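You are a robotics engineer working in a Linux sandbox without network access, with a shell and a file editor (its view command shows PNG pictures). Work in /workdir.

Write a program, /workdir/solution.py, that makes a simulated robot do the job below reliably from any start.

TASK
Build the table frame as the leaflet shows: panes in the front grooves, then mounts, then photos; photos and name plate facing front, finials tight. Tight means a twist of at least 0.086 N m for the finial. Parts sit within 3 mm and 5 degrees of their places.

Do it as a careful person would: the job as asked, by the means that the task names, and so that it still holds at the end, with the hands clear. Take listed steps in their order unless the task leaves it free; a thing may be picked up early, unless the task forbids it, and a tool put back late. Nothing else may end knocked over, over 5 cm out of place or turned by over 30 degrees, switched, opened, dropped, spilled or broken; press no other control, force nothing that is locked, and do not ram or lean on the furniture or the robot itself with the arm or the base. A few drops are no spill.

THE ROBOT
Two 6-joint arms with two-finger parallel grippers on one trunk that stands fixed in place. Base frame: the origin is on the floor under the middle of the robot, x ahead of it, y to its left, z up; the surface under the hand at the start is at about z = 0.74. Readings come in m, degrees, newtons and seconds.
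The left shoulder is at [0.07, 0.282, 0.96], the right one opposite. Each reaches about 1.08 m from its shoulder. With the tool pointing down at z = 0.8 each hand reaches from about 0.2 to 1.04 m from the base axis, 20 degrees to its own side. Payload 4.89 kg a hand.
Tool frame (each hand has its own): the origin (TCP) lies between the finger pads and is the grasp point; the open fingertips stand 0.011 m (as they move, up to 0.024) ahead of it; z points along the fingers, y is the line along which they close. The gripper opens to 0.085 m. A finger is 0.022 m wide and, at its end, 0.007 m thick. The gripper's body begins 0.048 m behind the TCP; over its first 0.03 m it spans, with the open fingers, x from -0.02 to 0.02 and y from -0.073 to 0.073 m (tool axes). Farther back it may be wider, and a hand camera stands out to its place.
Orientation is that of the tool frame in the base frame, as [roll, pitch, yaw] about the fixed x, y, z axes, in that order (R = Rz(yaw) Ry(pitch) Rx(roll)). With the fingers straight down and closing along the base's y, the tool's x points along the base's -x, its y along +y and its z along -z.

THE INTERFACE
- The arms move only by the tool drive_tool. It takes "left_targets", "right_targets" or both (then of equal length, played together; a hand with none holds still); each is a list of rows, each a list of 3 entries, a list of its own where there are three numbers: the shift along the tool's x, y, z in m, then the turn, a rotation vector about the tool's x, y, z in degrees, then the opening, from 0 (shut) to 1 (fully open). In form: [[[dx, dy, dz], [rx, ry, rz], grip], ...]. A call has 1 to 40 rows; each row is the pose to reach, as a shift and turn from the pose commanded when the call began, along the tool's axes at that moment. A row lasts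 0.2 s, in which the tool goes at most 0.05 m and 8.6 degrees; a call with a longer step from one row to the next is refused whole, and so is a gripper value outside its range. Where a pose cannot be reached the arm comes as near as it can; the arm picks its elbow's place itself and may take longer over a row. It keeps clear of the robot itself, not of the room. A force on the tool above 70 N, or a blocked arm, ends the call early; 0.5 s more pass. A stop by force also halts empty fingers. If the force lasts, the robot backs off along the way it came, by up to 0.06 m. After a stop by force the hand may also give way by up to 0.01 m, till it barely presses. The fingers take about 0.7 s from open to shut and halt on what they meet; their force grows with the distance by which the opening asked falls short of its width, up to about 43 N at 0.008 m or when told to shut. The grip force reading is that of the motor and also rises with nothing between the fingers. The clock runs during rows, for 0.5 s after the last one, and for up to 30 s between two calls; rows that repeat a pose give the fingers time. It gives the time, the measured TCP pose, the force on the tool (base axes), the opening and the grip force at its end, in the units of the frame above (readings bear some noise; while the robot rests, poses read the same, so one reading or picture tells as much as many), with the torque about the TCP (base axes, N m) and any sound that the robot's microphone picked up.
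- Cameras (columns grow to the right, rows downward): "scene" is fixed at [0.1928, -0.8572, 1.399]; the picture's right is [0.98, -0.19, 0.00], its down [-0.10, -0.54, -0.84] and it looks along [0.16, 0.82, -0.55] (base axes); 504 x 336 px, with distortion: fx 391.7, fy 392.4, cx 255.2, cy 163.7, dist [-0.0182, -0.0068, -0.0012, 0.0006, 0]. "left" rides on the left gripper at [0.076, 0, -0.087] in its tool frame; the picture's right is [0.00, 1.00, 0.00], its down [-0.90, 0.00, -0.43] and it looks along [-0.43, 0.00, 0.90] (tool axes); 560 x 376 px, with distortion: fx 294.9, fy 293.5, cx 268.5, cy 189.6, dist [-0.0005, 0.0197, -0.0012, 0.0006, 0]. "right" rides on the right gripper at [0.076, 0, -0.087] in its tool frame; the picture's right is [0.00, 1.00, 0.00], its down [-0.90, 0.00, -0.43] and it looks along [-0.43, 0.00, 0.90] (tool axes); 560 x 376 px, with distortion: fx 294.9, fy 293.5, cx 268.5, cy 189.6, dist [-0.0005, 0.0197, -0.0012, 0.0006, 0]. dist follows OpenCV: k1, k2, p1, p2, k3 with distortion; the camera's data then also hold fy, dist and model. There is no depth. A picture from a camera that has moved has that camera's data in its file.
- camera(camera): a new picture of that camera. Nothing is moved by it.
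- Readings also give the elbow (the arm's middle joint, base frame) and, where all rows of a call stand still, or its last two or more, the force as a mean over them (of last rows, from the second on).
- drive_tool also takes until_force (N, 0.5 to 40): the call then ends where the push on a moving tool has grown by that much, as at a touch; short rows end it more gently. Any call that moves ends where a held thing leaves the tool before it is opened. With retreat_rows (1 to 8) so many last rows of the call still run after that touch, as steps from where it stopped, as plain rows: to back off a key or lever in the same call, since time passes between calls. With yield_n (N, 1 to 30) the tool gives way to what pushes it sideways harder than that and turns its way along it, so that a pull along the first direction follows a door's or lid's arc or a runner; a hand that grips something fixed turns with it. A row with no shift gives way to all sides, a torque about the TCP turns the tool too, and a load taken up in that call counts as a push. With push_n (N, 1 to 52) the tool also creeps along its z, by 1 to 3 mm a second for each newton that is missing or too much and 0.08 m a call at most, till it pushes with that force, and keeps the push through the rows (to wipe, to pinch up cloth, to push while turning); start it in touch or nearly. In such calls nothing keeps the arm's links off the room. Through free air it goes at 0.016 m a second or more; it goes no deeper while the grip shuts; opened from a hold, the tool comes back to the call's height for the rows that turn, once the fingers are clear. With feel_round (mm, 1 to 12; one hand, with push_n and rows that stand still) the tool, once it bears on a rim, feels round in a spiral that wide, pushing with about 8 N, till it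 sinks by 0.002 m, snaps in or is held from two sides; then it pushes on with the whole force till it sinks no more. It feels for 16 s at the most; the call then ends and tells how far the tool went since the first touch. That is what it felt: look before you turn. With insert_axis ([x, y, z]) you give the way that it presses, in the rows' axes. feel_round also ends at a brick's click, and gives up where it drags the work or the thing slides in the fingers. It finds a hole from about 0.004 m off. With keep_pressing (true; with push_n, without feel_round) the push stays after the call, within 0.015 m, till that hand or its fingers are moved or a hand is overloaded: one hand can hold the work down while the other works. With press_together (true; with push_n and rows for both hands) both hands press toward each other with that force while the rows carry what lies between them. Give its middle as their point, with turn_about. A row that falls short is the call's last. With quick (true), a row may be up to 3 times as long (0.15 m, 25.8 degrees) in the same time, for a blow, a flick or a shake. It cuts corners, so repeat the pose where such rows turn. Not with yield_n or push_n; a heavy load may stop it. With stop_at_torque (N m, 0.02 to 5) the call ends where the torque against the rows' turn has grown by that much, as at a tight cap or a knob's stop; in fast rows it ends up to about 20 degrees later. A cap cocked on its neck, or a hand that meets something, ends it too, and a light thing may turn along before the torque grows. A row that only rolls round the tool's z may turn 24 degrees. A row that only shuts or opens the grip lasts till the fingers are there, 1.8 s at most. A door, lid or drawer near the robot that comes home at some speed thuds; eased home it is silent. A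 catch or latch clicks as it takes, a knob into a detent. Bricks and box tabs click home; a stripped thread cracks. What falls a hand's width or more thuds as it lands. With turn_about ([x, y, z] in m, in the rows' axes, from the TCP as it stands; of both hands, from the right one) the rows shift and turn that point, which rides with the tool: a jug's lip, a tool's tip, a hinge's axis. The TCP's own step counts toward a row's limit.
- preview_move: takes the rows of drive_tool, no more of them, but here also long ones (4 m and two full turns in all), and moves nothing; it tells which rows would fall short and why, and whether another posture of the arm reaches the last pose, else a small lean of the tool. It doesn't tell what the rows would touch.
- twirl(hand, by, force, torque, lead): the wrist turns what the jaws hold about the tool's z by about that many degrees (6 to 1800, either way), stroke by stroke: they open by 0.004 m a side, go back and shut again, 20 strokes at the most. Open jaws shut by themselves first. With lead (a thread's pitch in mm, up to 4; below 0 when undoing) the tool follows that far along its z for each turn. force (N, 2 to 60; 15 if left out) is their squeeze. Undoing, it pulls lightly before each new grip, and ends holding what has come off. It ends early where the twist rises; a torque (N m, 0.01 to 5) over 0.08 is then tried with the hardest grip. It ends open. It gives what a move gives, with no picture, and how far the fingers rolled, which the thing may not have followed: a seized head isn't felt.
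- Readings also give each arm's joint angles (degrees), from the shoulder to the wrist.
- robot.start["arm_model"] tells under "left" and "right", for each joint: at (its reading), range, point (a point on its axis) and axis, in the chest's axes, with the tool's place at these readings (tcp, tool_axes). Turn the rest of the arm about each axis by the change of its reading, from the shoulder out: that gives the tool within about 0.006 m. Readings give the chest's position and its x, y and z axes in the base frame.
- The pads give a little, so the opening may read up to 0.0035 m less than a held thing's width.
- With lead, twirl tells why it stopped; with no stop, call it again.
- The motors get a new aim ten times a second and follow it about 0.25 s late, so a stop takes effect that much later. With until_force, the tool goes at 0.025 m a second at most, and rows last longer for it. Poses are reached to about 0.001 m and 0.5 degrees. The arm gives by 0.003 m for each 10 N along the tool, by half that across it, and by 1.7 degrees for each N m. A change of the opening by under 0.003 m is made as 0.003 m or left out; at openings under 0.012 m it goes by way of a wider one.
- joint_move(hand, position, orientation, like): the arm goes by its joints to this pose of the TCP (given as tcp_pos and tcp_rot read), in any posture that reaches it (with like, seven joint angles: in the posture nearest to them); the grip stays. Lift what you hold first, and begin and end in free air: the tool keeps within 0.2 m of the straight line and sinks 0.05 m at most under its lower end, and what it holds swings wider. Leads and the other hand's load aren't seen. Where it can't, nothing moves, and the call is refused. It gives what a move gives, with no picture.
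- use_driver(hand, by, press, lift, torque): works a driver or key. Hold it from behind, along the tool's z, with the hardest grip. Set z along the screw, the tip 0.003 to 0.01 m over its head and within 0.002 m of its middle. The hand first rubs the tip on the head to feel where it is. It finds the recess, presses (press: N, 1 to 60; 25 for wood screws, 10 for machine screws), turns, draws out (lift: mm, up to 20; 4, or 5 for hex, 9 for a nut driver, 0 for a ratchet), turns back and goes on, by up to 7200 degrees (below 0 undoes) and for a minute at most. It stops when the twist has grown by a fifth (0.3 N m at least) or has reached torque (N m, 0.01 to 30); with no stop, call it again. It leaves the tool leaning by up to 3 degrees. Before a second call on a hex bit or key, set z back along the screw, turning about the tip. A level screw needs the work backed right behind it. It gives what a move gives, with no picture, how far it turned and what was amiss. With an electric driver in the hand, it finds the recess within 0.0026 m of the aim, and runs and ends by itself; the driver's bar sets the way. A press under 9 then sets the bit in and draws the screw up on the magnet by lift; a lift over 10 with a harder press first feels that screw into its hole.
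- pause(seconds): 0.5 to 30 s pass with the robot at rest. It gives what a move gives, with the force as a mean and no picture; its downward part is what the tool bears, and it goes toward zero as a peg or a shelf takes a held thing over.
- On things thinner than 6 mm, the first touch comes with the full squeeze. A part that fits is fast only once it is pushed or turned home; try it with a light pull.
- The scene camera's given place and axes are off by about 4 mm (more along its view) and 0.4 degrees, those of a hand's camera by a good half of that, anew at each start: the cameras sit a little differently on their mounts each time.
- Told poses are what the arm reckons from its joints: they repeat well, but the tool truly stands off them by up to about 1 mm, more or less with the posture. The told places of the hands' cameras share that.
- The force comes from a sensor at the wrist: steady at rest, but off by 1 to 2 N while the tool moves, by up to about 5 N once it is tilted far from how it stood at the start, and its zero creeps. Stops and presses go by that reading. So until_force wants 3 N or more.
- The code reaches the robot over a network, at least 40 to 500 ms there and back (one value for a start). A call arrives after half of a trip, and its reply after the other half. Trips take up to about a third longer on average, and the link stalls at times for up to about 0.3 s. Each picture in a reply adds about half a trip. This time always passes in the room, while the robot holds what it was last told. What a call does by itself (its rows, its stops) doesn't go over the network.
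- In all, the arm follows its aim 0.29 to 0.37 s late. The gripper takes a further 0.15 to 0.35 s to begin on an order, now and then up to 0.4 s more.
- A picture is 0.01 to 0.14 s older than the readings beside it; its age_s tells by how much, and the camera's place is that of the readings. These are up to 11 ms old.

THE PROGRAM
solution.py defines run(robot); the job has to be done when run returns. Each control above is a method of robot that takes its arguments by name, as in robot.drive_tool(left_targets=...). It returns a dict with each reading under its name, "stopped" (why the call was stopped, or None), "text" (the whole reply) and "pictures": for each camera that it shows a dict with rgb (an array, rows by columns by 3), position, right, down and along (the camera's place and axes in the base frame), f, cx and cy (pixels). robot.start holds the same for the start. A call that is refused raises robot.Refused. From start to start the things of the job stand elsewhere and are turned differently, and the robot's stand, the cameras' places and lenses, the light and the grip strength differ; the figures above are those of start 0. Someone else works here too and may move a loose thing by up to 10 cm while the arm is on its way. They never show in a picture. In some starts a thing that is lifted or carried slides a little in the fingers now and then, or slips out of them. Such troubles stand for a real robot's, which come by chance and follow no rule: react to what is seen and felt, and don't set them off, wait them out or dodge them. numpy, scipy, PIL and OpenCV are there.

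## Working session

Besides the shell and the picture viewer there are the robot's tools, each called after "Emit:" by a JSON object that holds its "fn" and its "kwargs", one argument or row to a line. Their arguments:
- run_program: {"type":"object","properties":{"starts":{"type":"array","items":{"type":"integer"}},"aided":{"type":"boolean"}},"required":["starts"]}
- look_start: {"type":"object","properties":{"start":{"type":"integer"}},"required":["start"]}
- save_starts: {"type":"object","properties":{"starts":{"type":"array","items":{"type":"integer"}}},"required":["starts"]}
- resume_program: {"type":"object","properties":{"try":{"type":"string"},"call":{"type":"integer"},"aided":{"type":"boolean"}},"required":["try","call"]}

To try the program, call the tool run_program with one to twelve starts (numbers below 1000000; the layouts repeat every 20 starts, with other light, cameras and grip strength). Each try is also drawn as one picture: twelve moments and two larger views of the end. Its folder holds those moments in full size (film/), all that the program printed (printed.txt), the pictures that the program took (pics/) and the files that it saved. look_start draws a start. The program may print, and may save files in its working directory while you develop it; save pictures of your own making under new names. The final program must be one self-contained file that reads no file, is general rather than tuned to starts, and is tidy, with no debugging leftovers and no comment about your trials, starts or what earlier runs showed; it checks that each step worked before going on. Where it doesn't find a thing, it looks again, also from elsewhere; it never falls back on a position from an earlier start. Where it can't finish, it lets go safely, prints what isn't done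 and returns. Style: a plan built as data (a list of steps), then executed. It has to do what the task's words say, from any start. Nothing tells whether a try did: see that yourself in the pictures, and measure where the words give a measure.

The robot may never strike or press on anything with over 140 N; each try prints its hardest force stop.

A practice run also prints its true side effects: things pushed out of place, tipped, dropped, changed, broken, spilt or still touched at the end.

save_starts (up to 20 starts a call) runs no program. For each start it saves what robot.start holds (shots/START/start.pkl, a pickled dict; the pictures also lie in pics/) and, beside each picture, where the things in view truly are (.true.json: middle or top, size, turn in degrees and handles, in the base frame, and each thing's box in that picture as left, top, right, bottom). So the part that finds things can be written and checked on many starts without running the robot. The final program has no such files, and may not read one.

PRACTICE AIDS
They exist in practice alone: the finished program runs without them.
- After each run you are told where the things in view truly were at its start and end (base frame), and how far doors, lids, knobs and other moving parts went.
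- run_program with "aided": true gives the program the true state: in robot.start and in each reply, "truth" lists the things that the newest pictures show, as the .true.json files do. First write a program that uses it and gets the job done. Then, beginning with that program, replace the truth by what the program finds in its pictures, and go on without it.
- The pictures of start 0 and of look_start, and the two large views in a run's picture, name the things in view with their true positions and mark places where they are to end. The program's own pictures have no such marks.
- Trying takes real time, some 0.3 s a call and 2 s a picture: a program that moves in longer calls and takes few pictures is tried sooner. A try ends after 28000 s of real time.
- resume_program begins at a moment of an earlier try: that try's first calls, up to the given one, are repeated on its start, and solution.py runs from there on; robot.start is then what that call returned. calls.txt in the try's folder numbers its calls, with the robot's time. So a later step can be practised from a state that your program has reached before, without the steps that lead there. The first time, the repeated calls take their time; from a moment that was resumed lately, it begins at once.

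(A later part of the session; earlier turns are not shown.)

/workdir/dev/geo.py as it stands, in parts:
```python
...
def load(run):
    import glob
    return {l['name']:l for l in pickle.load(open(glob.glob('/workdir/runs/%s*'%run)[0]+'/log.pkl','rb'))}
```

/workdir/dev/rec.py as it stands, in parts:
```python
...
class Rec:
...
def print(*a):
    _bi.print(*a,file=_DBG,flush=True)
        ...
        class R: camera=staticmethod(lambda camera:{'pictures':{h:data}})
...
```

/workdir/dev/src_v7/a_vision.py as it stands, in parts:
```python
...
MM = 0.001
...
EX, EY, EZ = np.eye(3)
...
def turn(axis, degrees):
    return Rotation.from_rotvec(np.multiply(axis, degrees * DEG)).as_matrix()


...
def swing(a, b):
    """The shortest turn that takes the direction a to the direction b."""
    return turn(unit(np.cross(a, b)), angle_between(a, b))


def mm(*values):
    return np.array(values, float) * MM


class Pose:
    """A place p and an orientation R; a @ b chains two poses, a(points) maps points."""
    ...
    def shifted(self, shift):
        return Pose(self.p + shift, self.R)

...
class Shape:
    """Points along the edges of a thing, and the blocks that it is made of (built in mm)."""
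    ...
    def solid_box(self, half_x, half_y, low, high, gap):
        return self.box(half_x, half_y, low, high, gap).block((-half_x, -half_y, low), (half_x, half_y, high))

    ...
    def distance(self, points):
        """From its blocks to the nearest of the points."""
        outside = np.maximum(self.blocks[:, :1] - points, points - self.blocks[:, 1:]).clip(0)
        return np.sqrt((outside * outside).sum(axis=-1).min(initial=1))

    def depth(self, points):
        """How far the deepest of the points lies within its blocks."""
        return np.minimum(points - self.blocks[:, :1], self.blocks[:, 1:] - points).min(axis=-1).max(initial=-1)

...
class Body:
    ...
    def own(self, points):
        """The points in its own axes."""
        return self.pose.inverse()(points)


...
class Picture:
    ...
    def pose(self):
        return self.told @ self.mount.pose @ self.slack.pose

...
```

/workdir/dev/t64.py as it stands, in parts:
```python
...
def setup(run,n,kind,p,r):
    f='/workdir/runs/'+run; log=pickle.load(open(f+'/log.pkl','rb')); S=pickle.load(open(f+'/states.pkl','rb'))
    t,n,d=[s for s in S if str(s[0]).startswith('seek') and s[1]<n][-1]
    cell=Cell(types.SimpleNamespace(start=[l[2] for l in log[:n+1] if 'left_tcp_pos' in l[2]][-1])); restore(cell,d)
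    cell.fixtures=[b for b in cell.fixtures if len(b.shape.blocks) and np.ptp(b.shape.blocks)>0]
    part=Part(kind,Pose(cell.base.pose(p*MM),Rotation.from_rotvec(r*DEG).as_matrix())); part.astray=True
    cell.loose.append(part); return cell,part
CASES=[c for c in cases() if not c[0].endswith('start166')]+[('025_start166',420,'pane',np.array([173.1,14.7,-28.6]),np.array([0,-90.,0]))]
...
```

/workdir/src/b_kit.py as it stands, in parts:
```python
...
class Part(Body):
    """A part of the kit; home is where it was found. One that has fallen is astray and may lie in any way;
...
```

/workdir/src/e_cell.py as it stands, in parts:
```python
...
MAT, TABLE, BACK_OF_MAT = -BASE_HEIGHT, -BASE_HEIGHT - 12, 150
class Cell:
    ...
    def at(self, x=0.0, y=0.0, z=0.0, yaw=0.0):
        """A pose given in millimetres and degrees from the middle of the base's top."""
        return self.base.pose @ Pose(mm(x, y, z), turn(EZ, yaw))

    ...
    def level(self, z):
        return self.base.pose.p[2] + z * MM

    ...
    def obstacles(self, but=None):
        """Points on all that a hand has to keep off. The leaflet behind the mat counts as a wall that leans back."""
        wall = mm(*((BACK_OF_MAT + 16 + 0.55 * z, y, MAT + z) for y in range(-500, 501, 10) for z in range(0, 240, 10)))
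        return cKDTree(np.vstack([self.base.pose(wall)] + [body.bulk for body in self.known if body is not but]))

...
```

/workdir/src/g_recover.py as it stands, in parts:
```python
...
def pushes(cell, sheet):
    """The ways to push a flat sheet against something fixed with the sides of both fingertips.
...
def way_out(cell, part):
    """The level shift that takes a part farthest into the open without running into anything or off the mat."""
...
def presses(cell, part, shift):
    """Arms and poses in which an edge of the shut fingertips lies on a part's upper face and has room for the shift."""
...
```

```bash
cd /workdir; cat > dev/t65.py <<'P'
exec(open('/workdir/dev/t64.py').read().split("if __name__")[0])
def flat(cell,part):
    m=part.middle; part.pose=Pose(R=swing(part.pose.R[:,0]*np.sign(part.pose.R[2,0]),EZ)@part.pose.R); part.pose=part.pose.shifted((*m[:2],cell.level(MAT+1.3))-part.middle)
def chain(cell,part):
    out=[]
    for k in range(4):
        p=min(pushes(cell,part),key=lambda p:p.cost,default=None)
        if p: return out+['push %d gap %d'%(p.cost,p.gap)]
        s=way_out(cell,part)
        if not s.any() or not next(presses(cell,part,s),None): return out+['STUCK']
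        out.append('drag%s'%(s[:2]/MM).round()); part.pose=part.pose.shifted(s)
    return out+['NONE']
if sys.argv[1]=='c':
  for i in (1,3,8):
    cell,part=setup(*CASES[i]); flat(cell,part); print(i,chain(cell,part),flush=True)
rng=np.random.default_rng(int(sys.argv[2])); t0=time.time()
cell=load('025_start165','seek345'); cell.fallen=[]; obs=cell.obstacles()
while time.time()-t0<450:
    x,y,a=rng.uniform(-170,140),rng.uniform(-400,400),rng.choice([0,90,rng.uniform(0,180)])+rng.normal(0,4)
    part=Part('mount',cell.at(x,y,MAT+1.4,a)@Pose(R=turn(EY,90))@Pose(mm(0,0,-63.5)))
    inner=Shape().solid_box(1.4,44.5,0,127,5)
    if inner.distance(part.own(obs.data))<0.5*MM or any(b.shape.depth(b.own(part.bulk))>0 for b in cell.known): continue
    cell.loose.append(part); print(round(x),round(y),round(a),chain(cell,part),flush=True); cell.loose.remove(part)
P
(timeout 560 python3 dev/t65.py c 1 > /tmp/a.txt 2>&1 & timeout 560 python3 dev/t65.py r 2 > /tmp/b.txt 2>&1; wait); cat /tmp/a.txt /tmp/b.txt | wc -l; head -3 /tmp/a.txt; cat /tmp/a.txt /tmp/b.txt | grep -vE "^[-0-9 ]*\['push" | cut -c1-140 | head -50
```

```text
79
1 ['drag[-3. -5.]', 'push 615 gap 2']
3 ['push -7 gap 18']
8 ['push -27 gap 1']
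1 ['drag[-3. -5.]', 'push 615 gap 2']
```

```bash
cd /workdir && wc -l src/*.py && cat dev/final.sh dev/mk.sh && cat src/g_recover.py
```

```text
     8 src/0_head.py
   468 src/a_vision.py
   185 src/b_kit.py
   186 src/c_arm.py
   347 src/d_find.py
   231 src/e_cell.py
   296 src/f_handle.py
   316 src/g_recover.py
   122 src/h_steps.py
    51 src/y_plan.py
    14 src/z_run.py
  2224 total
#!/bin/bash
cd /workdir; cat src/0_head.py src/[a-z]_*.py 2>/dev/null | grep -v '#D$' > solution.py; python3 -m py_compile solution.py; wc solution.py; python3 -m pyflakes solution.py 2>/dev/null
#!/bin/bash
cd /workdir; cat src/[a-y]_*.py dev/rec.py > solution.py
if [ -n "$2" ]; then python3 - "$2" "$3" >> solution.py <<'P'
import sys,pickle,glob
S=pickle.load(open(glob.glob('/workdir/runs/%s*'%sys.argv[1])[0]+'/states.pkl','rb'))
t,n,d=[s for s in S if str(s[0])==sys.argv[2]][0]
print('STATE=',repr(d)); print('TAG=',repr(t)); print('RUN=',repr(sys.argv[1])); print('resume at call',n,file=sys.stderr)
P
else echo "STATE=None" >> solution.py; fi
cat dev/$1.py >> solution.py


# ---------------------------------------------------------------- parts that lie askew

SHOWING_HEIGHT, LEAN_RANGE = 370, (-65, 25)


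@functools.lru_cache
def all_grips(kind, lying=False):
    """Every way to grip a part over one of its edges, the surest first.

    A thin part can also be scooped: the hand is skewed against it, so one finger gets under its raised edge."""
    size, axes, slants, grips = np.array(SIZES[kind], float), np.eye(3), (0, 25, -25, 45, -45), []
    for (across, inward, along), sign, flip in itertools.product(itertools.permutations(range(3)), (1, -1), (1, -1)):
        width, reach = size[across], size[along] / 2 - 13
        if width > PLATE_WIDTH:
            continue
        y, z = flip * axes[across], sign * axes[inward]
        wanted = -min(0.3 * size[along], 60) if size[along] > SHEET_HEIGHT else 0
        places = [place for place in range(-120, 121, 20) if abs(place) <= max(reach, 0)]
        depths = [depth for depth in (18, 14, 10, 7) if depth < size[inward]] or [10] + [size[inward] + 1.5] * lying
        skews = (0, 20, -20, 35, -35, 45, -45) if lying and width < 4 else (0,)
        for place, depth, slant, skew, play in itertools.product(places, depths, slants, skews, (6, 3, 2)):
            middle = size[2] / 2 * EZ + place * axes[along] + z * (depth - size[inward]) / 2
            R = np.c_[np.cross(y, z), y, z] @ turn(EY, slant) @ turn(EX, skew)
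            opening = round(width / np.cos(skew * DEG) + depth * abs(np.sin(skew * DEG)) + 2 * play)
            cost = abs(place - wanted) / 40 + abs(slant) / 20 + abs(skew) / 20 - depth / 4 - play / 2
            hand = backed(Pose(middle * MM, R), fingertip(width) - depth / 2 * np.cos(skew * DEG))
            grips.append((cost, Grip(hand, opening, width)))
    return [grip for _, grip in sorted(grips, key=lambda pair: pair[0])]


def lies_flat(part):
    return SIZES[part.name][2] == SHEET_HEIGHT and abs(part.pose.R[2, 0]) > 0.999


def border_grips(part):
    """A mount that lies flat can be pinched across its border, with one finger in its window."""
    if part.name != "mount" or not lies_flat(part):
        return []
    z, grips = -EX * np.sign(part.pose.R[2, 0]), []
    sides = [(EY, (SHEET_WIDTH - BORDER) / 2, place * EZ) for place in (0, 15, -15, 30, -30)]
    sides += [(EZ, (SHEET_HEIGHT - BORDER) / 2, place * EY) for place in (0, 12, -12)]
    for (y, distance, along), side, flip in itertools.product(sides, (1, -1), (1, -1)):
        place = SHEET_HEIGHT / 2 * EZ + side * distance * y + along + z
        tips = Pose(place * MM, np.c_[np.cross(flip * y, z), flip * y, z])
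        grips.append(Grip(backed(tips, fingertip(BORDER)), BORDER + 8, BORDER))
    return grips


Push = namedtuple("Push", "cost arm hand opening ahead gap length")
Push.__doc__ = """A way to push a flat sheet of this length by the gap (mm) along ahead, from this pose of the hand."""
PUSH_FORCE, TIP_LEAN = 12, 3.6


def pushes(cell, sheet):
    """The ways to push a flat sheet against something fixed with the sides of both fingertips.
    The hand leans a little, so that the tips' leading edges meet the sheet's edge at half its height."""
    obstacles, floor = cell.obstacles(but=sheet), sheet.middle[2] - 4 * MM
    fixed = cKDTree(np.vstack([body.bulk for body in (cell.base, *cell.fixtures)]))
    low = np.vstack([body.bulk[body.bulk[:, 2] < floor + 9 * MM] for body in cell.known if body is not sheet])
    for axis, sign in itertools.product((1, 2), (1, -1)):
        length, width, ahead = SIZES[sheet.name][axis], SIZES[sheet.name][3 - axis], sign * sheet.pose.R[:, axis]
        edge = Pose(sheet.middle - ahead * length / 2 * MM, np.c_[ahead, np.cross(EZ, ahead), EZ])
        points = edge.inverse()(low) / MM
        points = points[(np.abs(points[:, 1]) < width / 2 - 2.5) & (points[:, 0] > length - 4)]
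        stop = points[points[:, 0] < points[:, 0].min(initial=length + 250) + 1.5]
        if not len(stop) or fixed.query(edge(stop * MM))[0].max() > 2 * MM:
            continue
        gap, contact = max(stop[:, 0].min() - length, 0), stop[:, 1].mean()
        way = [(0, 0, 100), (0, 0, 50), (0, 0, 15), *((x, 0, 0) for x in np.linspace(0, gap + 3, 8))]
        way += [(gap + 3 + length * (1 - np.cos(a)), 0, length * np.sin(a)) for a in np.linspace(0, np.pi / 2, 10)]
        for opening, yaw, arm, share in itertools.product((60, 40, 20), (0, 180), cell.arms.values(), range(-5, 6)):
            aside = share / 5 * ((width - opening) / 2 - 5)
            R = edge.R @ turn(EY, -TIP_LEAN) @ pointing(yaw)
            hand = backed(Pose(edge(mm(-14, aside, -0.7)), R), fingertip(opening))
            rooms = (arm.room(hand.shifted(edge.R @ mm(*at)), opening, obstacles, floor - 2 * MM) for at in way)
            lopsided = max(abs(contact - aside) - opening / 2, 0) + abs(contact - aside) / 50
            cost = gap + 10 * lopsided - opening / 2 + 20 * (arm is not cell.arm_for(hand))
            if all(room > 1.5 for room in rooms) and not cell.has_failed(hand):
                yield Push(cost, arm, hand, opening, ahead, gap, length)


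def touch_down(cell, arm, hand, part):
    """Bring the fingertips down at this pose till they touch. The part is about to be moved, so it counts as fallen."""
    cell.park(arm.other)
    cell.failed_grips.append(hand)
    arm.go(hand.shifted(mm(0, 0, 50)), cell.level(CLEAR + 70))
    cell.lose(part, part.pose)
    if arm.shift(z=-45, step=10, until_force=8) or not arm.shift(z=-10, step=0.5, until_force=3):
        raise Trouble(f"the fingers do not come down at the {part.name}")


def raise_sheet(cell, sheet, push):
    """Wedge a flat sheet, too wide for the fingers, against something fixed and walk its edge up till it stands.
    The squeeze is kept up by shortening the reach, but only a little, since a fingertip folds under it."""
    _, arm, hand, arm.opening, ahead, gap, length = push
    print("  push", arm.name, cell.offset(hand), push[3:])  #D
    touch_down(cell, arm, hand, sheet)
    sheet.pose = sheet.pose.shifted(ahead * gap * MM)
    arm.move(arm.tool.shifted(mm(0, 0, 0.2)))
    unloaded = arm.reading("ft_force")
    print("  down", st(hand.step_to(arm.tool)), unloaded)  #D
    if not arm.move(arm.aim.shifted(ahead * (gap + 30) * MM), step=3, until_force=PUSH_FORCE):
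        raise Trouble(f"nothing stops the {sheet.name}")
    print("  wedged", st(hand.step_to(arm.tool)), arm.reading("ft_force"))  #D
    foot, reach, shortest = Pose(arm.tool.p + ahead * (length - 2) * MM, hand.R), length - 4, length - 8
    for angle in (0, 0, 3, *range(6, 91, 6)):
        spoke = turn(np.cross(EZ, ahead), angle) @ -ahead
        if arm.move(foot.shifted(spoke * reach * MM), step=5):
            arm.move(foot.shifted(spoke * reach * MM), step=5)
        force = (arm.reading("ft_force") - unloaded) @ spoke
        if force < 1.5 and reach == shortest:
            raise Trouble(f"the {sheet.name} slid off the fingertips")
        reach = max(reach + 0.17 * (force - PUSH_FORCE), shortest)
        print("  raise", angle, round(force, 1), round(reach, 1), arm.reading("ft_force") - unloaded, (arm.tool.p - foot.p) / MM)  #D
        if angle % 30 == 0: arm.look()  #D
    arm.move(arm.aim.shifted(ahead * 3 * MM), arm.aim.shifted(ahead * 3 * MM + mm(0, 0, 15)), step=1)
    arm.look()  #D
    arm.shift(z=40)
    arm.look()  #D


def way_out(cell, part):
    """The level shift that takes a part farthest into the open without running into anything or off the mat."""
    obstacles, skin = cell.obstacles(but=part), part.bulk[::3]

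    def depths(shift):
        return np.clip([body.shape.depth(body.own(skin + shift)) for body in cell.known if body is not part], 0, None)

    def free(shift):
        return (depths(shift) < depths(0) + MM).all() and abs(cell.offset(Pose(part.middle + shift))[0]) < BACK_OF_MAT

    rays = (np.outer(np.arange(3, 31, 3) * MM, turn(EZ, yaw)[:, 0]) for yaw in range(0, 360, 30))
    shifts = [np.zeros(3), *(shift for ray in rays for shift in itertools.takewhile(free, ray))]
    return max(shifts, key=lambda shift: np.minimum(obstacles.query(skin + shift)[0], 40 * MM).mean())


def presses(cell, part, shift):
    """Arms and poses in which an edge of the shut fingertips lies on a part's upper face and has room for the shift."""
    others, own = cell.obstacles(but=part), cKDTree(part.bulk)
    floor, axis = min(cell.level(MAT), part.bulk[:, 2].min()) - 2 * MM, np.abs(part.pose.R[2]).argmax()
    heights = (part.bulk - part.middle) @ part.pose.R[:, axis] * np.sign(part.pose.R[2, axis])
    face = part.bulk[np.abs(heights / MM - SIZES[part.name][axis] / 2) < 0.6]
    points = face[np.argsort(np.linalg.norm(face - face.mean(axis=0), axis=1))][::len(face) // 25 + 1]
    way = [mm(0, 0, 0), shift / 2, shift, shift + mm(0, 0, 50), *mm((0, 0, 15), (0, 0, 50), (0, 0, 100))]
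    near = cell.arm_for(Pose(part.middle))
    for point, lean, arm, yaw in itertools.product(points, (15, -15, 30, -30), (near, near.other), range(0, 360, 45)):
        R = pointing(yaw, lean)
        hand = Pose(point - R @ mm(-9 * np.sign(R[2, 0]), 0, fingertip(0)), R)
        if (all(arm.room(hand.shifted(step), 0, others, floor) > 1.5 for step in way)
                and arm.room(hand.shifted(mm(0, 0, 4)), 0, own, floor) > 0.5 and not cell.has_failed(hand)):
            yield arm, hand


def dislodge(cell, part):
    """Bring a part that cannot be gripped into another pose: raise a flat sheet, or drag the part into the open."""
    push = min(pushes(cell, part), key=lambda push: push.cost, default=None) if lies_flat(part) else None
    if push:
        return raise_sheet(cell, part, push)
    shift = way_out(cell, part)
    arm, hand = next(presses(cell, part, shift), (None, None))
    if not arm or not shift.any():
        raise Missing(f"the {part.name} lies where the fingers cannot get at it")
    print("  drag", arm.name, cell.offset(hand), hand.R[:, 2], shift / MM)  #D
    arm.opening = 0
    touch_down(cell, arm, hand, part)
    print("  down", st(hand.step_to(arm.tool)), arm.reading("ft_force")); arm.look()  #D
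    arm.move(arm.tool.shifted(shift), step=1, push_n=5)
    print("  dragged", st(hand.step_to(arm.tool)), arm.reading("ft_force")); arm.look()  #D
    arm.aim = arm.tool
    arm.shift(z=50, step=5)


def examine(cell, arm):
    """Show both sides of the load to the other hand's camera, to see how and which way round it is held."""
    part, ways = arm.load, ways_round(arm.load.name)
    merits = np.zeros(len(ways))
    for yaw in (-90, 90):
        cell.park(arm.other)
        arm.go(cell.hand_at(0, 0, SHOWING_HEIGHT, yaw * arm.side))
        pictures = watch(cell, arm, (-170, 150, SHOWING_HEIGHT, -40, 32), unsure=True)
        merits += [likeness(pictures, Part(part.name, part.pose @ way)) for way in ways]
    print("  examine", merits, pp(arm.held))  #D
    cell.park(arm.other)
    if merits.max() > merits[0] + part.sureness:
        arm.held = arm.held @ ways[merits.argmax()]
    part.sureness = max(part.sureness, merits.max() - np.median(merits))


def meeting(cell, giver, has, wanted):
    """A pose of the giving hand, which has the part in one grip, at which the other can take it by the wanted one.
    The two hands lean toward each other, high over the frame. None if the grips do not go together."""
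    taker = has.hand.inverse() @ wanted.hand
    if not 55 < taker.tilt < 133:
        return None
    own = hand_shape(round(has.width) + 12).bulk
    if min(hand_shape(wanted.opening).distance(backed(taker, back).inverse()(own)) for back in (0, 25, 50)) < 5 * MM:
        return None
    across, up = unit(EZ - taker.R[:, 2]) * giver.other.side, -unit(EZ + taker.R[:, 2])
    for yaw in (0, 25, -25):
        hand = cell.at(-40, 0, SHOWING_HEIGHT, yaw) @ Pose(R=[np.cross(across, up), across, up]) @ Pose(-taker.p / 2)
        postures = [arm.posture(backed(pose, back)) for arm, pose in ((giver, hand), (giver.other, hand @ taker))
                    for back in (0, 65, 130)]
        if all(posture.in_reach and abs(posture.twist) < TWIST_LIMIT - 5 for posture in postures):
            return hand
    return None


def hand_over(cell, giver, grips):
    """Pass the load to the other hand, by the first of these grips that the giving hand leaves free."""
    taker, part, has = giver.other, giver.load, Grip(giver.held.inverse(), 0, giver.width)
    for grip in grips:
        hand = meeting(cell, giver, has, grip)
        if hand:
            break
    else:
        raise Trouble(f"the {part.name} cannot be passed to the other hand")
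    print("  hand over", pp(grip.hand), grip[1:], pp(hand))  #D
    giver.go(hand)
    part.pose, taker.opening = giver.load_pose, grip.opening
    taker.go(backed(part.pose @ grip.hand, 130))
    taker.move(backed(part.pose @ grip.hand, 50))
    take(cell, taker, part, grip)
    taker.look(); cell.robot.camera(camera="scene")  #D
    giver.load = None
    giver.grip(min(giver.width + 12, FULL_OPENING))
    giver.move(backed(giver.aim, 130), step=15)
    cell.park(giver)
    return taker


def regrip(cell, arm, facing):
    """Pass the load from hand to hand till one of them has it in its usual grip. Returns that arm."""
    kind = arm.load.name
    examine(cell, arm)
    for _ in range(5):
        own = usual_grip(kind, arm, facing)
        for way in alike(kind):
            if (arm.held @ way).inverse().near(own.hand, 22 if kind == "rail" else 9, 13):
                arm.held, arm.load.astray = arm.held @ way, False
                return arm
        direct = usual_grips(kind, arm.other, facing, alike(kind))
        roundabout = (grip for grip in all_grips(kind) if meeting(cell, arm.other, grip, own))
        arm = hand_over(cell, arm, itertools.chain(direct, roundabout, all_grips(kind)))
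        if arm.load.sureness < 0.3 and len(alike(kind)) < len(ways_round(kind)):
            examine(cell, arm)
    raise Trouble(f"the {kind} cannot be turned the right way")


def upright_lean(axis):
    """The lean of the hand at which a finial stands upright, from its axis in the hand."""
    return -np.arctan2(axis[0], -axis[2]) / DEG


def finial_grips(finial):
    """Ways to grip a finial that is not on its foot. Best are those in which the hand can tip it upright."""
    axis, middle, grips = finial.pose.R[:, 2], finial.pose(mm(0, 0, FINIAL_HEIGHT / 2 - FINIAL_WAIST)), []
    heading = np.arctan2(axis[1], axis[0]) / DEG
    height = np.interp(abs(axis[2]), (0, 1), (FINIAL_WIDTH, FINIAL_HEIGHT)) / 2
    for yaw, lean, roll, aside, play in itertools.product(
            heading + np.arange(0, 360, 15), (25, 15, 0, -25, -45), (0, 20, -20), (0, 4, -4), (6, 3)):
        R = pointing(yaw, lean) @ turn(EX, roll)
        endwise, wanted = abs(axis @ R[:, 1]), upright_lean(axis @ R)
        opening = round(FINIAL_WIDTH * np.sqrt(max(1 - endwise ** 2, 0)) + FINIAL_HEIGHT * endwise + 2 * play)
        depth = min((height - 1.5 - np.abs(R[2, :2]) @ (11, opening / 2 + 7.5)) / -R[2, 2], 7)
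        if depth > 1 and (roll == 0 or endwise < 0.4):
            hand = backed(Pose(middle + turn(EZ, yaw)[:, 0] * aside * MM, R), fingertip(FINIAL_WIDTH) - depth)
            left = abs(wanted - np.clip(wanted, *LEAN_RANGE)) + 30 * endwise if endwise < 0.3 else 140 - 60 * endwise
            cost = left + abs(roll) + 3 * abs(aside) - 4 * play - 2 * depth
            grips.append((cost, Grip(finial.pose.inverse() @ hand, opening, FINIAL_WIDTH)))
    return [grip for _, grip in sorted(grips, key=lambda pair: pair[0])]


def stand_up(cell, arm):
    """Set a finial down on a free spot, tipping the hand so that it comes as near upright as can be."""
    finial, axis, obstacles = arm.load, arm.held.R[:, 2], cell.obstacles()
    middle, opening = arm.held(mm(0, 0, FINIAL_HEIGHT / 2 - FINIAL_WAIST)), round(arm.width) + 12
    best = np.clip(upright_lean(axis), *LEAN_RANGE) if abs(axis[1]) < 0.3 else 0
    for lean, y, x in itertools.product((best, max(best, -55), 0), (120, 90, 150, 60, 30, 0, -30), (-115, -100, -135)):
        R = cell.base.pose.R @ pointing(90 * arm.side, lean)
        hand = Pose(cell.at(x, y * arm.side, MAT + 16).p - R @ middle, R)
        if min(arm.room(hand.shifted(mm(0, 0, up)), opening, obstacles, cell.level(MAT - 6)) for up in (0, 30, 60)) > 6:
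            break
    else:
        raise Trouble("there is no room to set the finial down")
    print("  stand", upright_lean(axis), lean, pp(arm.held), cell.offset(hand))  #D
    carry(cell, arm, hand.shifted(mm(0, 0, 35)) @ arm.held)
    arm.move(hand.shifted(mm(0, 0, 10)), step=15, until_force=6)
    arm.shift(z=-22, step=1, until_force=4)
    print("  stood", cell.offset(arm.load_pose), arm.reading("ft_force"))  #D
    release(cell, arm, opening, 35)
    cell.regain(finial, astray=False)
    arm.shift(z=100)


def stand_back(cell):
    """Open empty fingers and park both hands."""
    for arm in sorted(cell.arms.values(), key=lambda arm: arm.load is not None):
        arm.aim = arm.tool
        if not arm.load and arm.opening == 0:
            arm.grip(min(arm.width + 10, FULL_OPENING))
        arm.move(arm.aim.shifted(mm(0, 0, 40)) if arm.load else backed(arm.aim, 50), step=10)
        cell.park(arm)


def put_down(cell):
    """Set what a parked hand holds down where it came from or, failing that, right under the hand."""
    for arm in cell.arms.values():
        if arm.load:
            above = arm.hand_for(arm.load.home).shifted(mm(0, 0, CLEAR + BASE_HEIGHT))
            if above.R[2, 2] < -0.9 and arm.posture(above).in_reach:
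                arm.go(above)
            arm.shift(z=-400, step=4, until_force=4)
            release(cell, arm, min(arm.width + 12, FULL_OPENING))
            cell.park(arm)
```

```bash
cd /workdir && cat src/f_handle.py
```

```text
# ---------------------------------------------------------------- taking parts

Grip = namedtuple("Grip", "hand opening width")
Grip.__doc__ = """The hand's pose in a part's axes, how far it opens for it and how wide the part is there (mm)."""


def usual_grip(kind, arm, facing=0):
    """The grip in which a part is built in; facing is the yaw of its seat."""
    R = pointing(-90 * arm.side - facing)
    if kind.endswith("post"):
        return Grip(Pose(mm(0, 0, POST_HEIGHT - 8), R), 38, POST_DEPTH)
    if kind == "rail":
        return Grip(Pose(mm(0, 0, 2 + fingertip(RAIL_WIDTH)), R), 36, RAIL_WIDTH)
    if kind == "finial":
        return Grip(Pose(mm(0, 0, 6 - FINIAL_WAIST + fingertip(FINIAL_WIDTH)), R), 34, FINIAL_WIDTH)
    if kind == "name plate":
        return Grip(backed(Pose(mm(0, 0, 17), pointing(0, 27)), fingertip(PLATE_WIDTH)), FULL_OPENING, PLATE_WIDTH)
    depth = 24 if kind.endswith("photo") else 17
    return Grip(Pose(mm(0, 0, SHEET_HEIGHT + fingertip(3) - depth), R), 20, SIZES[kind][0])


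def alike(kind):
    """The ways round in which a part is the same."""
    return ways_round(kind)[:{"mount": 4, "pane": 4, "rail": 4, "double post": 2}.get(kind, 1)]


def usual_grips(kind, arm, facing, ways):
    """The usual grip for each of these ways round, and those near it that will do as well."""
    usual, shifts = usual_grip(kind, arm, facing), [Pose()]
    if kind == "rail":
        shifts = [Pose(mm(0, y, 25 * np.sin(lean * DEG)), turn(EY, -lean)) for lean in (0, 4, 8) for y in (0, 15, -15)]
    elif kind == "name plate":
        shifts.append(Pose(mm(0, 0, 18), turn(EY, -SLOT_LEAN)) @ Pose(mm(0, 0, -17)))
    return [usual._replace(hand=way @ shift @ usual.hand) for shift in shifts for way in ways]


def inspect(cell, arm, part):
    """Look at a loose part closely from two sides, since it may have been moved."""
    cell.park(arm.other)
    arm.opening = FULL_OPENING
    x, y, _ = cell.offset(part.pose)
    top = cell.offset(Pose(part.pose(part.shape.points).max(axis=0)))[2]
    pictures = []
    for back, yaw in ((30, -45), (0, -90)):
        hand = cell.hand_at(min(x - back, -110) if top < 20 else x - back, y, top + 75, yaw * arm.side)
        arm.go(hand, 0 if pictures else cell.level(CLEAR + 30))
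        pictures.append(arm.look())
    before = part.pose  #D
    if part.name == "finial":
        share, seen = settle_finial(pictures, cell.at(x, y, MAT).p)
        part.pose = seen.pose
    else:
        share = refine(part, pictures, cell.frame, yaw=2 if part.name == "rail" else 6)
    print("  inspect", part.name, round(share, 2), cell.offset(part.pose), st(before.step_to(part.pose)))  #D
    if too_faint(part, share, 0.45):
        cell.loose = [other for other in cell.loose if other.name != part.name]
        raise Trouble(f"the {part.name} is no longer where it was")
    part.home = part.pose


def roomy_grip(cell, arms, part, grips, enough=3.0):
    """The first of the grips, and the arm for it, with enough room (mm) on the way in; else the roomiest."""
    others = cell.obstacles(but=part)
    obstacles = others if part.name == "finial" else cell.obstacles()
    floor = min(cell.level(MAT), part.bulk[:, 2].min()) - 2 * MM
    most, best = 0.5, None
    for grip, arm in itertools.product(grips, arms):
        hand, room = part.pose @ grip.hand, enough
        if hand.R[2, 2] > -0.45 or cell.has_failed(hand):
            continue
        for back, up in ((0, 0), (12, 0), (25, 0), (50, 0), (50, 30), (50, 60), (50, 100)):
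            room = min(room, arm.room(backed(hand, back).shifted(mm(0, 0, up)), grip.opening, obstacles, floor))
            if room <= most:
                break
        else:
            if jaws_shape(grip.opening).depth(hand.inverse()(others.data)) > MM:
                continue
            most, best = room, (arm, grip)
            if room == enough:
                break
    if not best:
        raise Missing(f"the {part.name} lies where the fingers cannot get at it")
    print("  room", round(most, 1), best[0].name, pp(best[1].hand), best[1][1:], (part.pose @ best[1].hand).R[:, 2])  #D
    return best


def take(cell, arm, part, grip, height=0.0):
    """Come in along the fingers and grip the part; it then lies square between the pads.
    For a mount's border they first touch what it lies on, or they would ride up over it."""
    hand, arm.opening = part.pose @ grip.hand, grip.opening
    arm.go(backed(hand, 50), height)
    stopped = arm.move(hand, step=10, until_force=8)
    if stopped and not arm.tool.near(hand, 3, 3):
        raise Trouble(f"the fingers met something on the way to the {part.name}")
    if grip.width == BORDER and not stopped:
        arm.shift(z=-5, step=0.5, until_force=3)
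    arm.grip(0)
    print("  take", part.name, round(arm.width, 1), st(hand.step_to(arm.tool)), arm.reading("ft_force"), arm.reading("grip_force"))  #D
    arm.least_width = 0.4 * grip.width
    if arm.width < max(grip.width - 3.5, arm.least_width):
        raise Trouble(f"the fingers did not get hold of the {part.name}")
    held, pads = arm.tool.inverse() @ part.pose, Pose(mm(0, 0, fingertip(grip.width) - 8))
    across = np.abs(held.R[1]).argmax()
    held = pads @ Pose(R=swing(held.R[:, across] * np.sign(held.R[1, across]), EY)) @ pads.inverse() @ held
    gripped = grip.hand.p if grip.width == BORDER else mm(0, 0, SIZES[part.name][2] / 2)
    arm.load, arm.held, arm.drift = part, held.shifted(-EY * held(gripped)[1]), Pose()
    cell.loose = [other for other in cell.loose if other is not part]


def pick_up(cell, arms, part, grips):
    """Take a part by the first of these grips that has room, and lift it. Returns the arm."""
    arm, grip = roomy_grip(cell, arms, part, grips)
    cell.park(arm.other)
    hand = part.pose @ grip.hand
    try:
        take(cell, arm, part, grip, cell.level(CLEAR + 70) if part.astray else 0)
    except Trouble:
        cell.failed_grips += [hand] if part.astray or part.name == "finial" else []
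        cell.lose(part, part.pose)
        raise
    if part.astray:
        arm.look(); cell.robot.camera(camera="scene"); print("  gripped", REC.n)  #D
        arm.shift(z=25 if part.name == "finial" else 80, step=5, until_force=25)
        arm.look(); print("  lifted", REC.n, arm.width, arm.reading("ft_force"), st(hand.step_to(arm.tool)))  #D
    else:
        arm.move(backed(arm.aim, 60) if part.name == "rail" else arm.aim.shifted(mm(0, 0, 40)), step=10)
    return arm


def fetch(cell, kind, seat):
    """Get a part of this kind into a hand, in its usual grip. Returns the arm."""
    facing = 180 * (seat.R[:, 0] @ cell.base.pose.R[:, 0] < 0)
    if cell.laden:
        return regrip(cell, cell.laden, facing)
    part = cell.nearest(kind, seat)
    arm = cell.arm_for(part.pose)
    if not part.astray:
        inspect(cell, arm, part)
        with contextlib.suppress(Missing):
            return pick_up(cell, [arm], part, usual_grips(kind, arm, facing, [Pose()]))
    part.astray = True
    for hand in (arm, arm.other):
        with contextlib.suppress(Missing):
            return regrip(cell, pick_up(cell, [hand], part, usual_grips(kind, hand, facing, alike(kind))), facing)
    grips = border_grips(part) + all_grips(kind, lying=True)
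    with contextlib.suppress(Missing):
        return regrip(cell, pick_up(cell, [arm, arm.other], part, grips), facing)
    dislodge(cell, part)
    raise Trouble(f"the {kind} could not be gripped as it lay, and has been shifted")


# ---------------------------------------------------------------- putting parts in

Fitting = namedtuple("Fitting", "above entry span play")
Fitting.__doc__ = """How a part goes in (mm): it is watched at the height above and engages at the height entry;
it does so up to span either side of its middle, and has to be steady within play along x and y."""
NUDGES = [(0, 0), (0, 0), (0.5, 0), (-0.5, 0), (0, 0.8), (0, -0.8), (1, 0), (-1, 0), (0, 0), (0, 0)]


def low_way(cell, arm, target, ceiling):
    """Poses that take the hand to over the target, rising only where it or its load would come too close."""
    obstacles, floor, load = cell.obstacles(), cell.level(MAT), arm.held(arm.load.shape.bulk)

    def room(hand):
        by_load = min(obstacles.query(hand(load))[0].min(), hand(load)[:, 2].min() - floor) / MM
        return min(by_load, arm.room(hand, round(arm.width), obstacles, floor))

    z, way = arm.tool.p[2], []
    hands = waypoints(arm.tool, arm.route(target.at_height(z), 0), 25)
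    for here, ahead in zip([arm.tool, *hands], [*hands, hands[-1]]):
        while z < ceiling and min(room(here.at_height(z)), room(ahead.at_height(z))) < 20:
            z += 10 * MM
        way.append(here.at_height(z))
    return way


def carry(cell, arm, pose):
    """Bring the load to this pose, passing over everything. What would bounce and roll far is kept low."""
    target, lowest = arm.hand_for(pose), arm.load_pose(arm.load.shape.points)[:, 2].min()
    height = arm.tool.p[2] + cell.level(25 if arm.load.name == "name plate" else CLEAR) - lowest
    if arm.load.name.endswith(("post", "finial")):
        way = low_way(cell, arm, target, height)
        print("  way", [int(cell.offset(hand)[2]) for hand in way])  #D
        if arm.move(*way):
            raise Trouble(f"the {arm.load.name} could not be carried to its place")
        height = 0.0
    arm.go(target, height)


def both_views(cell, arm, viewpoint):
    """Pictures of both hands, set right by the edges of the frame."""
    arm.other.opening = FULL_OPENING
    pictures = [arm.look(), cell.view(arm.other, *viewpoint)]
    slacks = {picture.slack: spread(0.7, 0.08) for picture in pictures}
    fit(pictures, cell.frame, slacks, [arm.load] if arm.load else [], reaches=(2, 1.2, 0.9))
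    return pictures


def viewpoint_for(cell, arm, kind, seat):
    """From where the other hand's camera watches a part go into its seat."""
    special = {"rail": (-190, 200, 290, -45, 35), "name plate": (-120, 270, 150, -70, 35)}
    return special.get(kind, (-170, cell.offset(seat)[1] * arm.other.side + 150, 278, -40, 32))


def watch(cell, arm, viewpoint, unsure=False):
    """Measure with both cameras how the load sits in the hand; it may have slid along the pads."""
    part = arm.load
    part.pose = arm.load_pose
    pictures = both_views(cell, arm, viewpoint)
    arm.drift = pictures[0].drift
    part.pose = arm.load_pose
    if unsure:
        search(part, pictures, arm.held.own_steps(grid(x=(20, 2), z=(20, 2), pitch=(24, 1.5))), cell.frame, blur=1.6)
    own = np.abs(arm.held.R.T)
    freedom = np.concatenate([own @ mm(1, 0.3, 1), own @ (0.15, 0.4, 0.15) * DEG * (3 if unsure else 1)])
    in_hand = (arm.drift @ arm.tool).inverse() @ part.pose
    slides = in_hand.own_steps(grid(x=(8, 1), z=(10, 1), pitch=(0 if part.name == "finial" else 6, 0.5)))
    lengthways = (grid(y=(110, 1)), 0.03) if part.name == "rail" else (grid(z=(30, 1)), 0.08)
    share = settle(part, pictures, freedom, cell.frame, [(grid(z=(12, 0.5)), 0.02), (slides, 0.08), lengthways])
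    print("  watch", round(share, 2), st(arm.load_pose.step_to(part.pose)), round(arm.width, 1), REC.n)  #D
    if too_faint(part, share, 0.42):
        raise Trouble(f"the {part.name} cannot be made out in the hand")
    arm.held = (arm.drift @ arm.tool).inverse() @ part.pose
    return pictures


def steady(arm, goal, fitting):
    """Bring the load over the goal. The arm's steps are coarser than the play, so it tries till one fits."""
    target = arm.hand_for(goal)
    stopped = arm.move(target, step=4, until_force=4)
    for count in range(10):
        error = goal.step_to(arm.load_pose)
        skew = abs(error[5]) * fitting.span
        if stopped or (np.abs(error[:2]) / MM + (skew, 0) < fitting.play).all():
            break
        target = target.shifted(-0.7 * goal.R @ (error[:3] * (1, 1, 0)))
        wiggle = turn(EZ, 1.5 * (-1) ** count * (skew > 0.6 * fitting.play[0]))
        arm.drive([target @ Pose(mm(0, 0, -6), wiggle)] * 2 + [target.shifted(mm(0, 0, 3)), target, target])
    print("  steady", count, bool(stopped), st(goal.step_to(arm.load_pose)))  #D
    return stopped


def feel_in(cell, arm, seat, fitting):
    """Lower the load from above its seat till it has engaged; where it misses, measure anew."""
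    carry(cell, arm, seat @ Pose(mm(0, 0, fitting.above)))
    for nudge in NUDGES:
        watch(cell, arm, viewpoint_for(cell, arm, arm.load.name, seat))
        arm.move(arm.hand_for(seat @ Pose(mm(*nudge, fitting.above))))
        stopped = (steady(arm, seat @ Pose(mm(*nudge, fitting.entry + 3)), fitting)
                   or arm.shift(z=-3 - min(7, fitting.entry - 2), step=1, until_force=4))
        print("  probe", nudge, bool(stopped), st(seat.step_to(arm.load_pose)), arm.reading("ft_force"))  #D
        if not stopped:
            return
        arm.shift(z=fitting.above - height_over(arm, seat), step=5)
    raise Trouble(f"the {arm.load.name} does not go in")


def height_over(arm, seat):
    return seat.step_to(arm.load_pose)[2] / MM


def lower(arm, seat, height=0.0, force=None):
    """Go on down to this height over the seat; with a force, till the load bears on its seat."""
    arm.shift(z=height + 2 * bool(force) - height_over(arm, seat), step=5, until_force=8)
    if force:
        arm.shift(z=-5 - force / 2, step=1, until_force=force)
    short = height_over(arm, seat) - height
    print("  lower", st(seat.step_to(arm.load_pose)), arm.reading("ft_force"))  #D
    if short > 7:
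        raise Trouble(f"the {arm.load.name} sticks {short:.0f} mm short of its place")


def release(cell, arm, opening, distance=60):
    """Let go and draw back. The part counts as fallen till it has been seen in its place."""
    part = arm.load
    cell.lose(part, arm.load_pose)
    arm.grip(opening)
    arm.move(backed(arm.aim, distance), step=15)
    return part


def confirm(cell, arm, part, seat):
    """See that the part sits at its seat."""
    arm.grip(FULL_OPENING)
    pictures = both_views(cell, arm, viewpoint_for(cell, arm, part.name, seat))
    part.pose = seat
    share = settle(part, pictures, spread(1, [0.5, 0.5, 1.5]), cell.frame, misfits(part.name))
    print("  confirm", part.name, round(share, 2), st(seat.step_to(part.pose)), REC.n, cell.readings["clock"])  #D
    if too_faint(part, share, 0.5) or not part.pose.near(seat, 2.5, 4):
        if share > 0.6 and part.name == "name plate":
            cell.regain(part, astray=True)
        raise Trouble(f"the {part.name} does not sit right")
    cell.fallen.remove(part)
    return part
```

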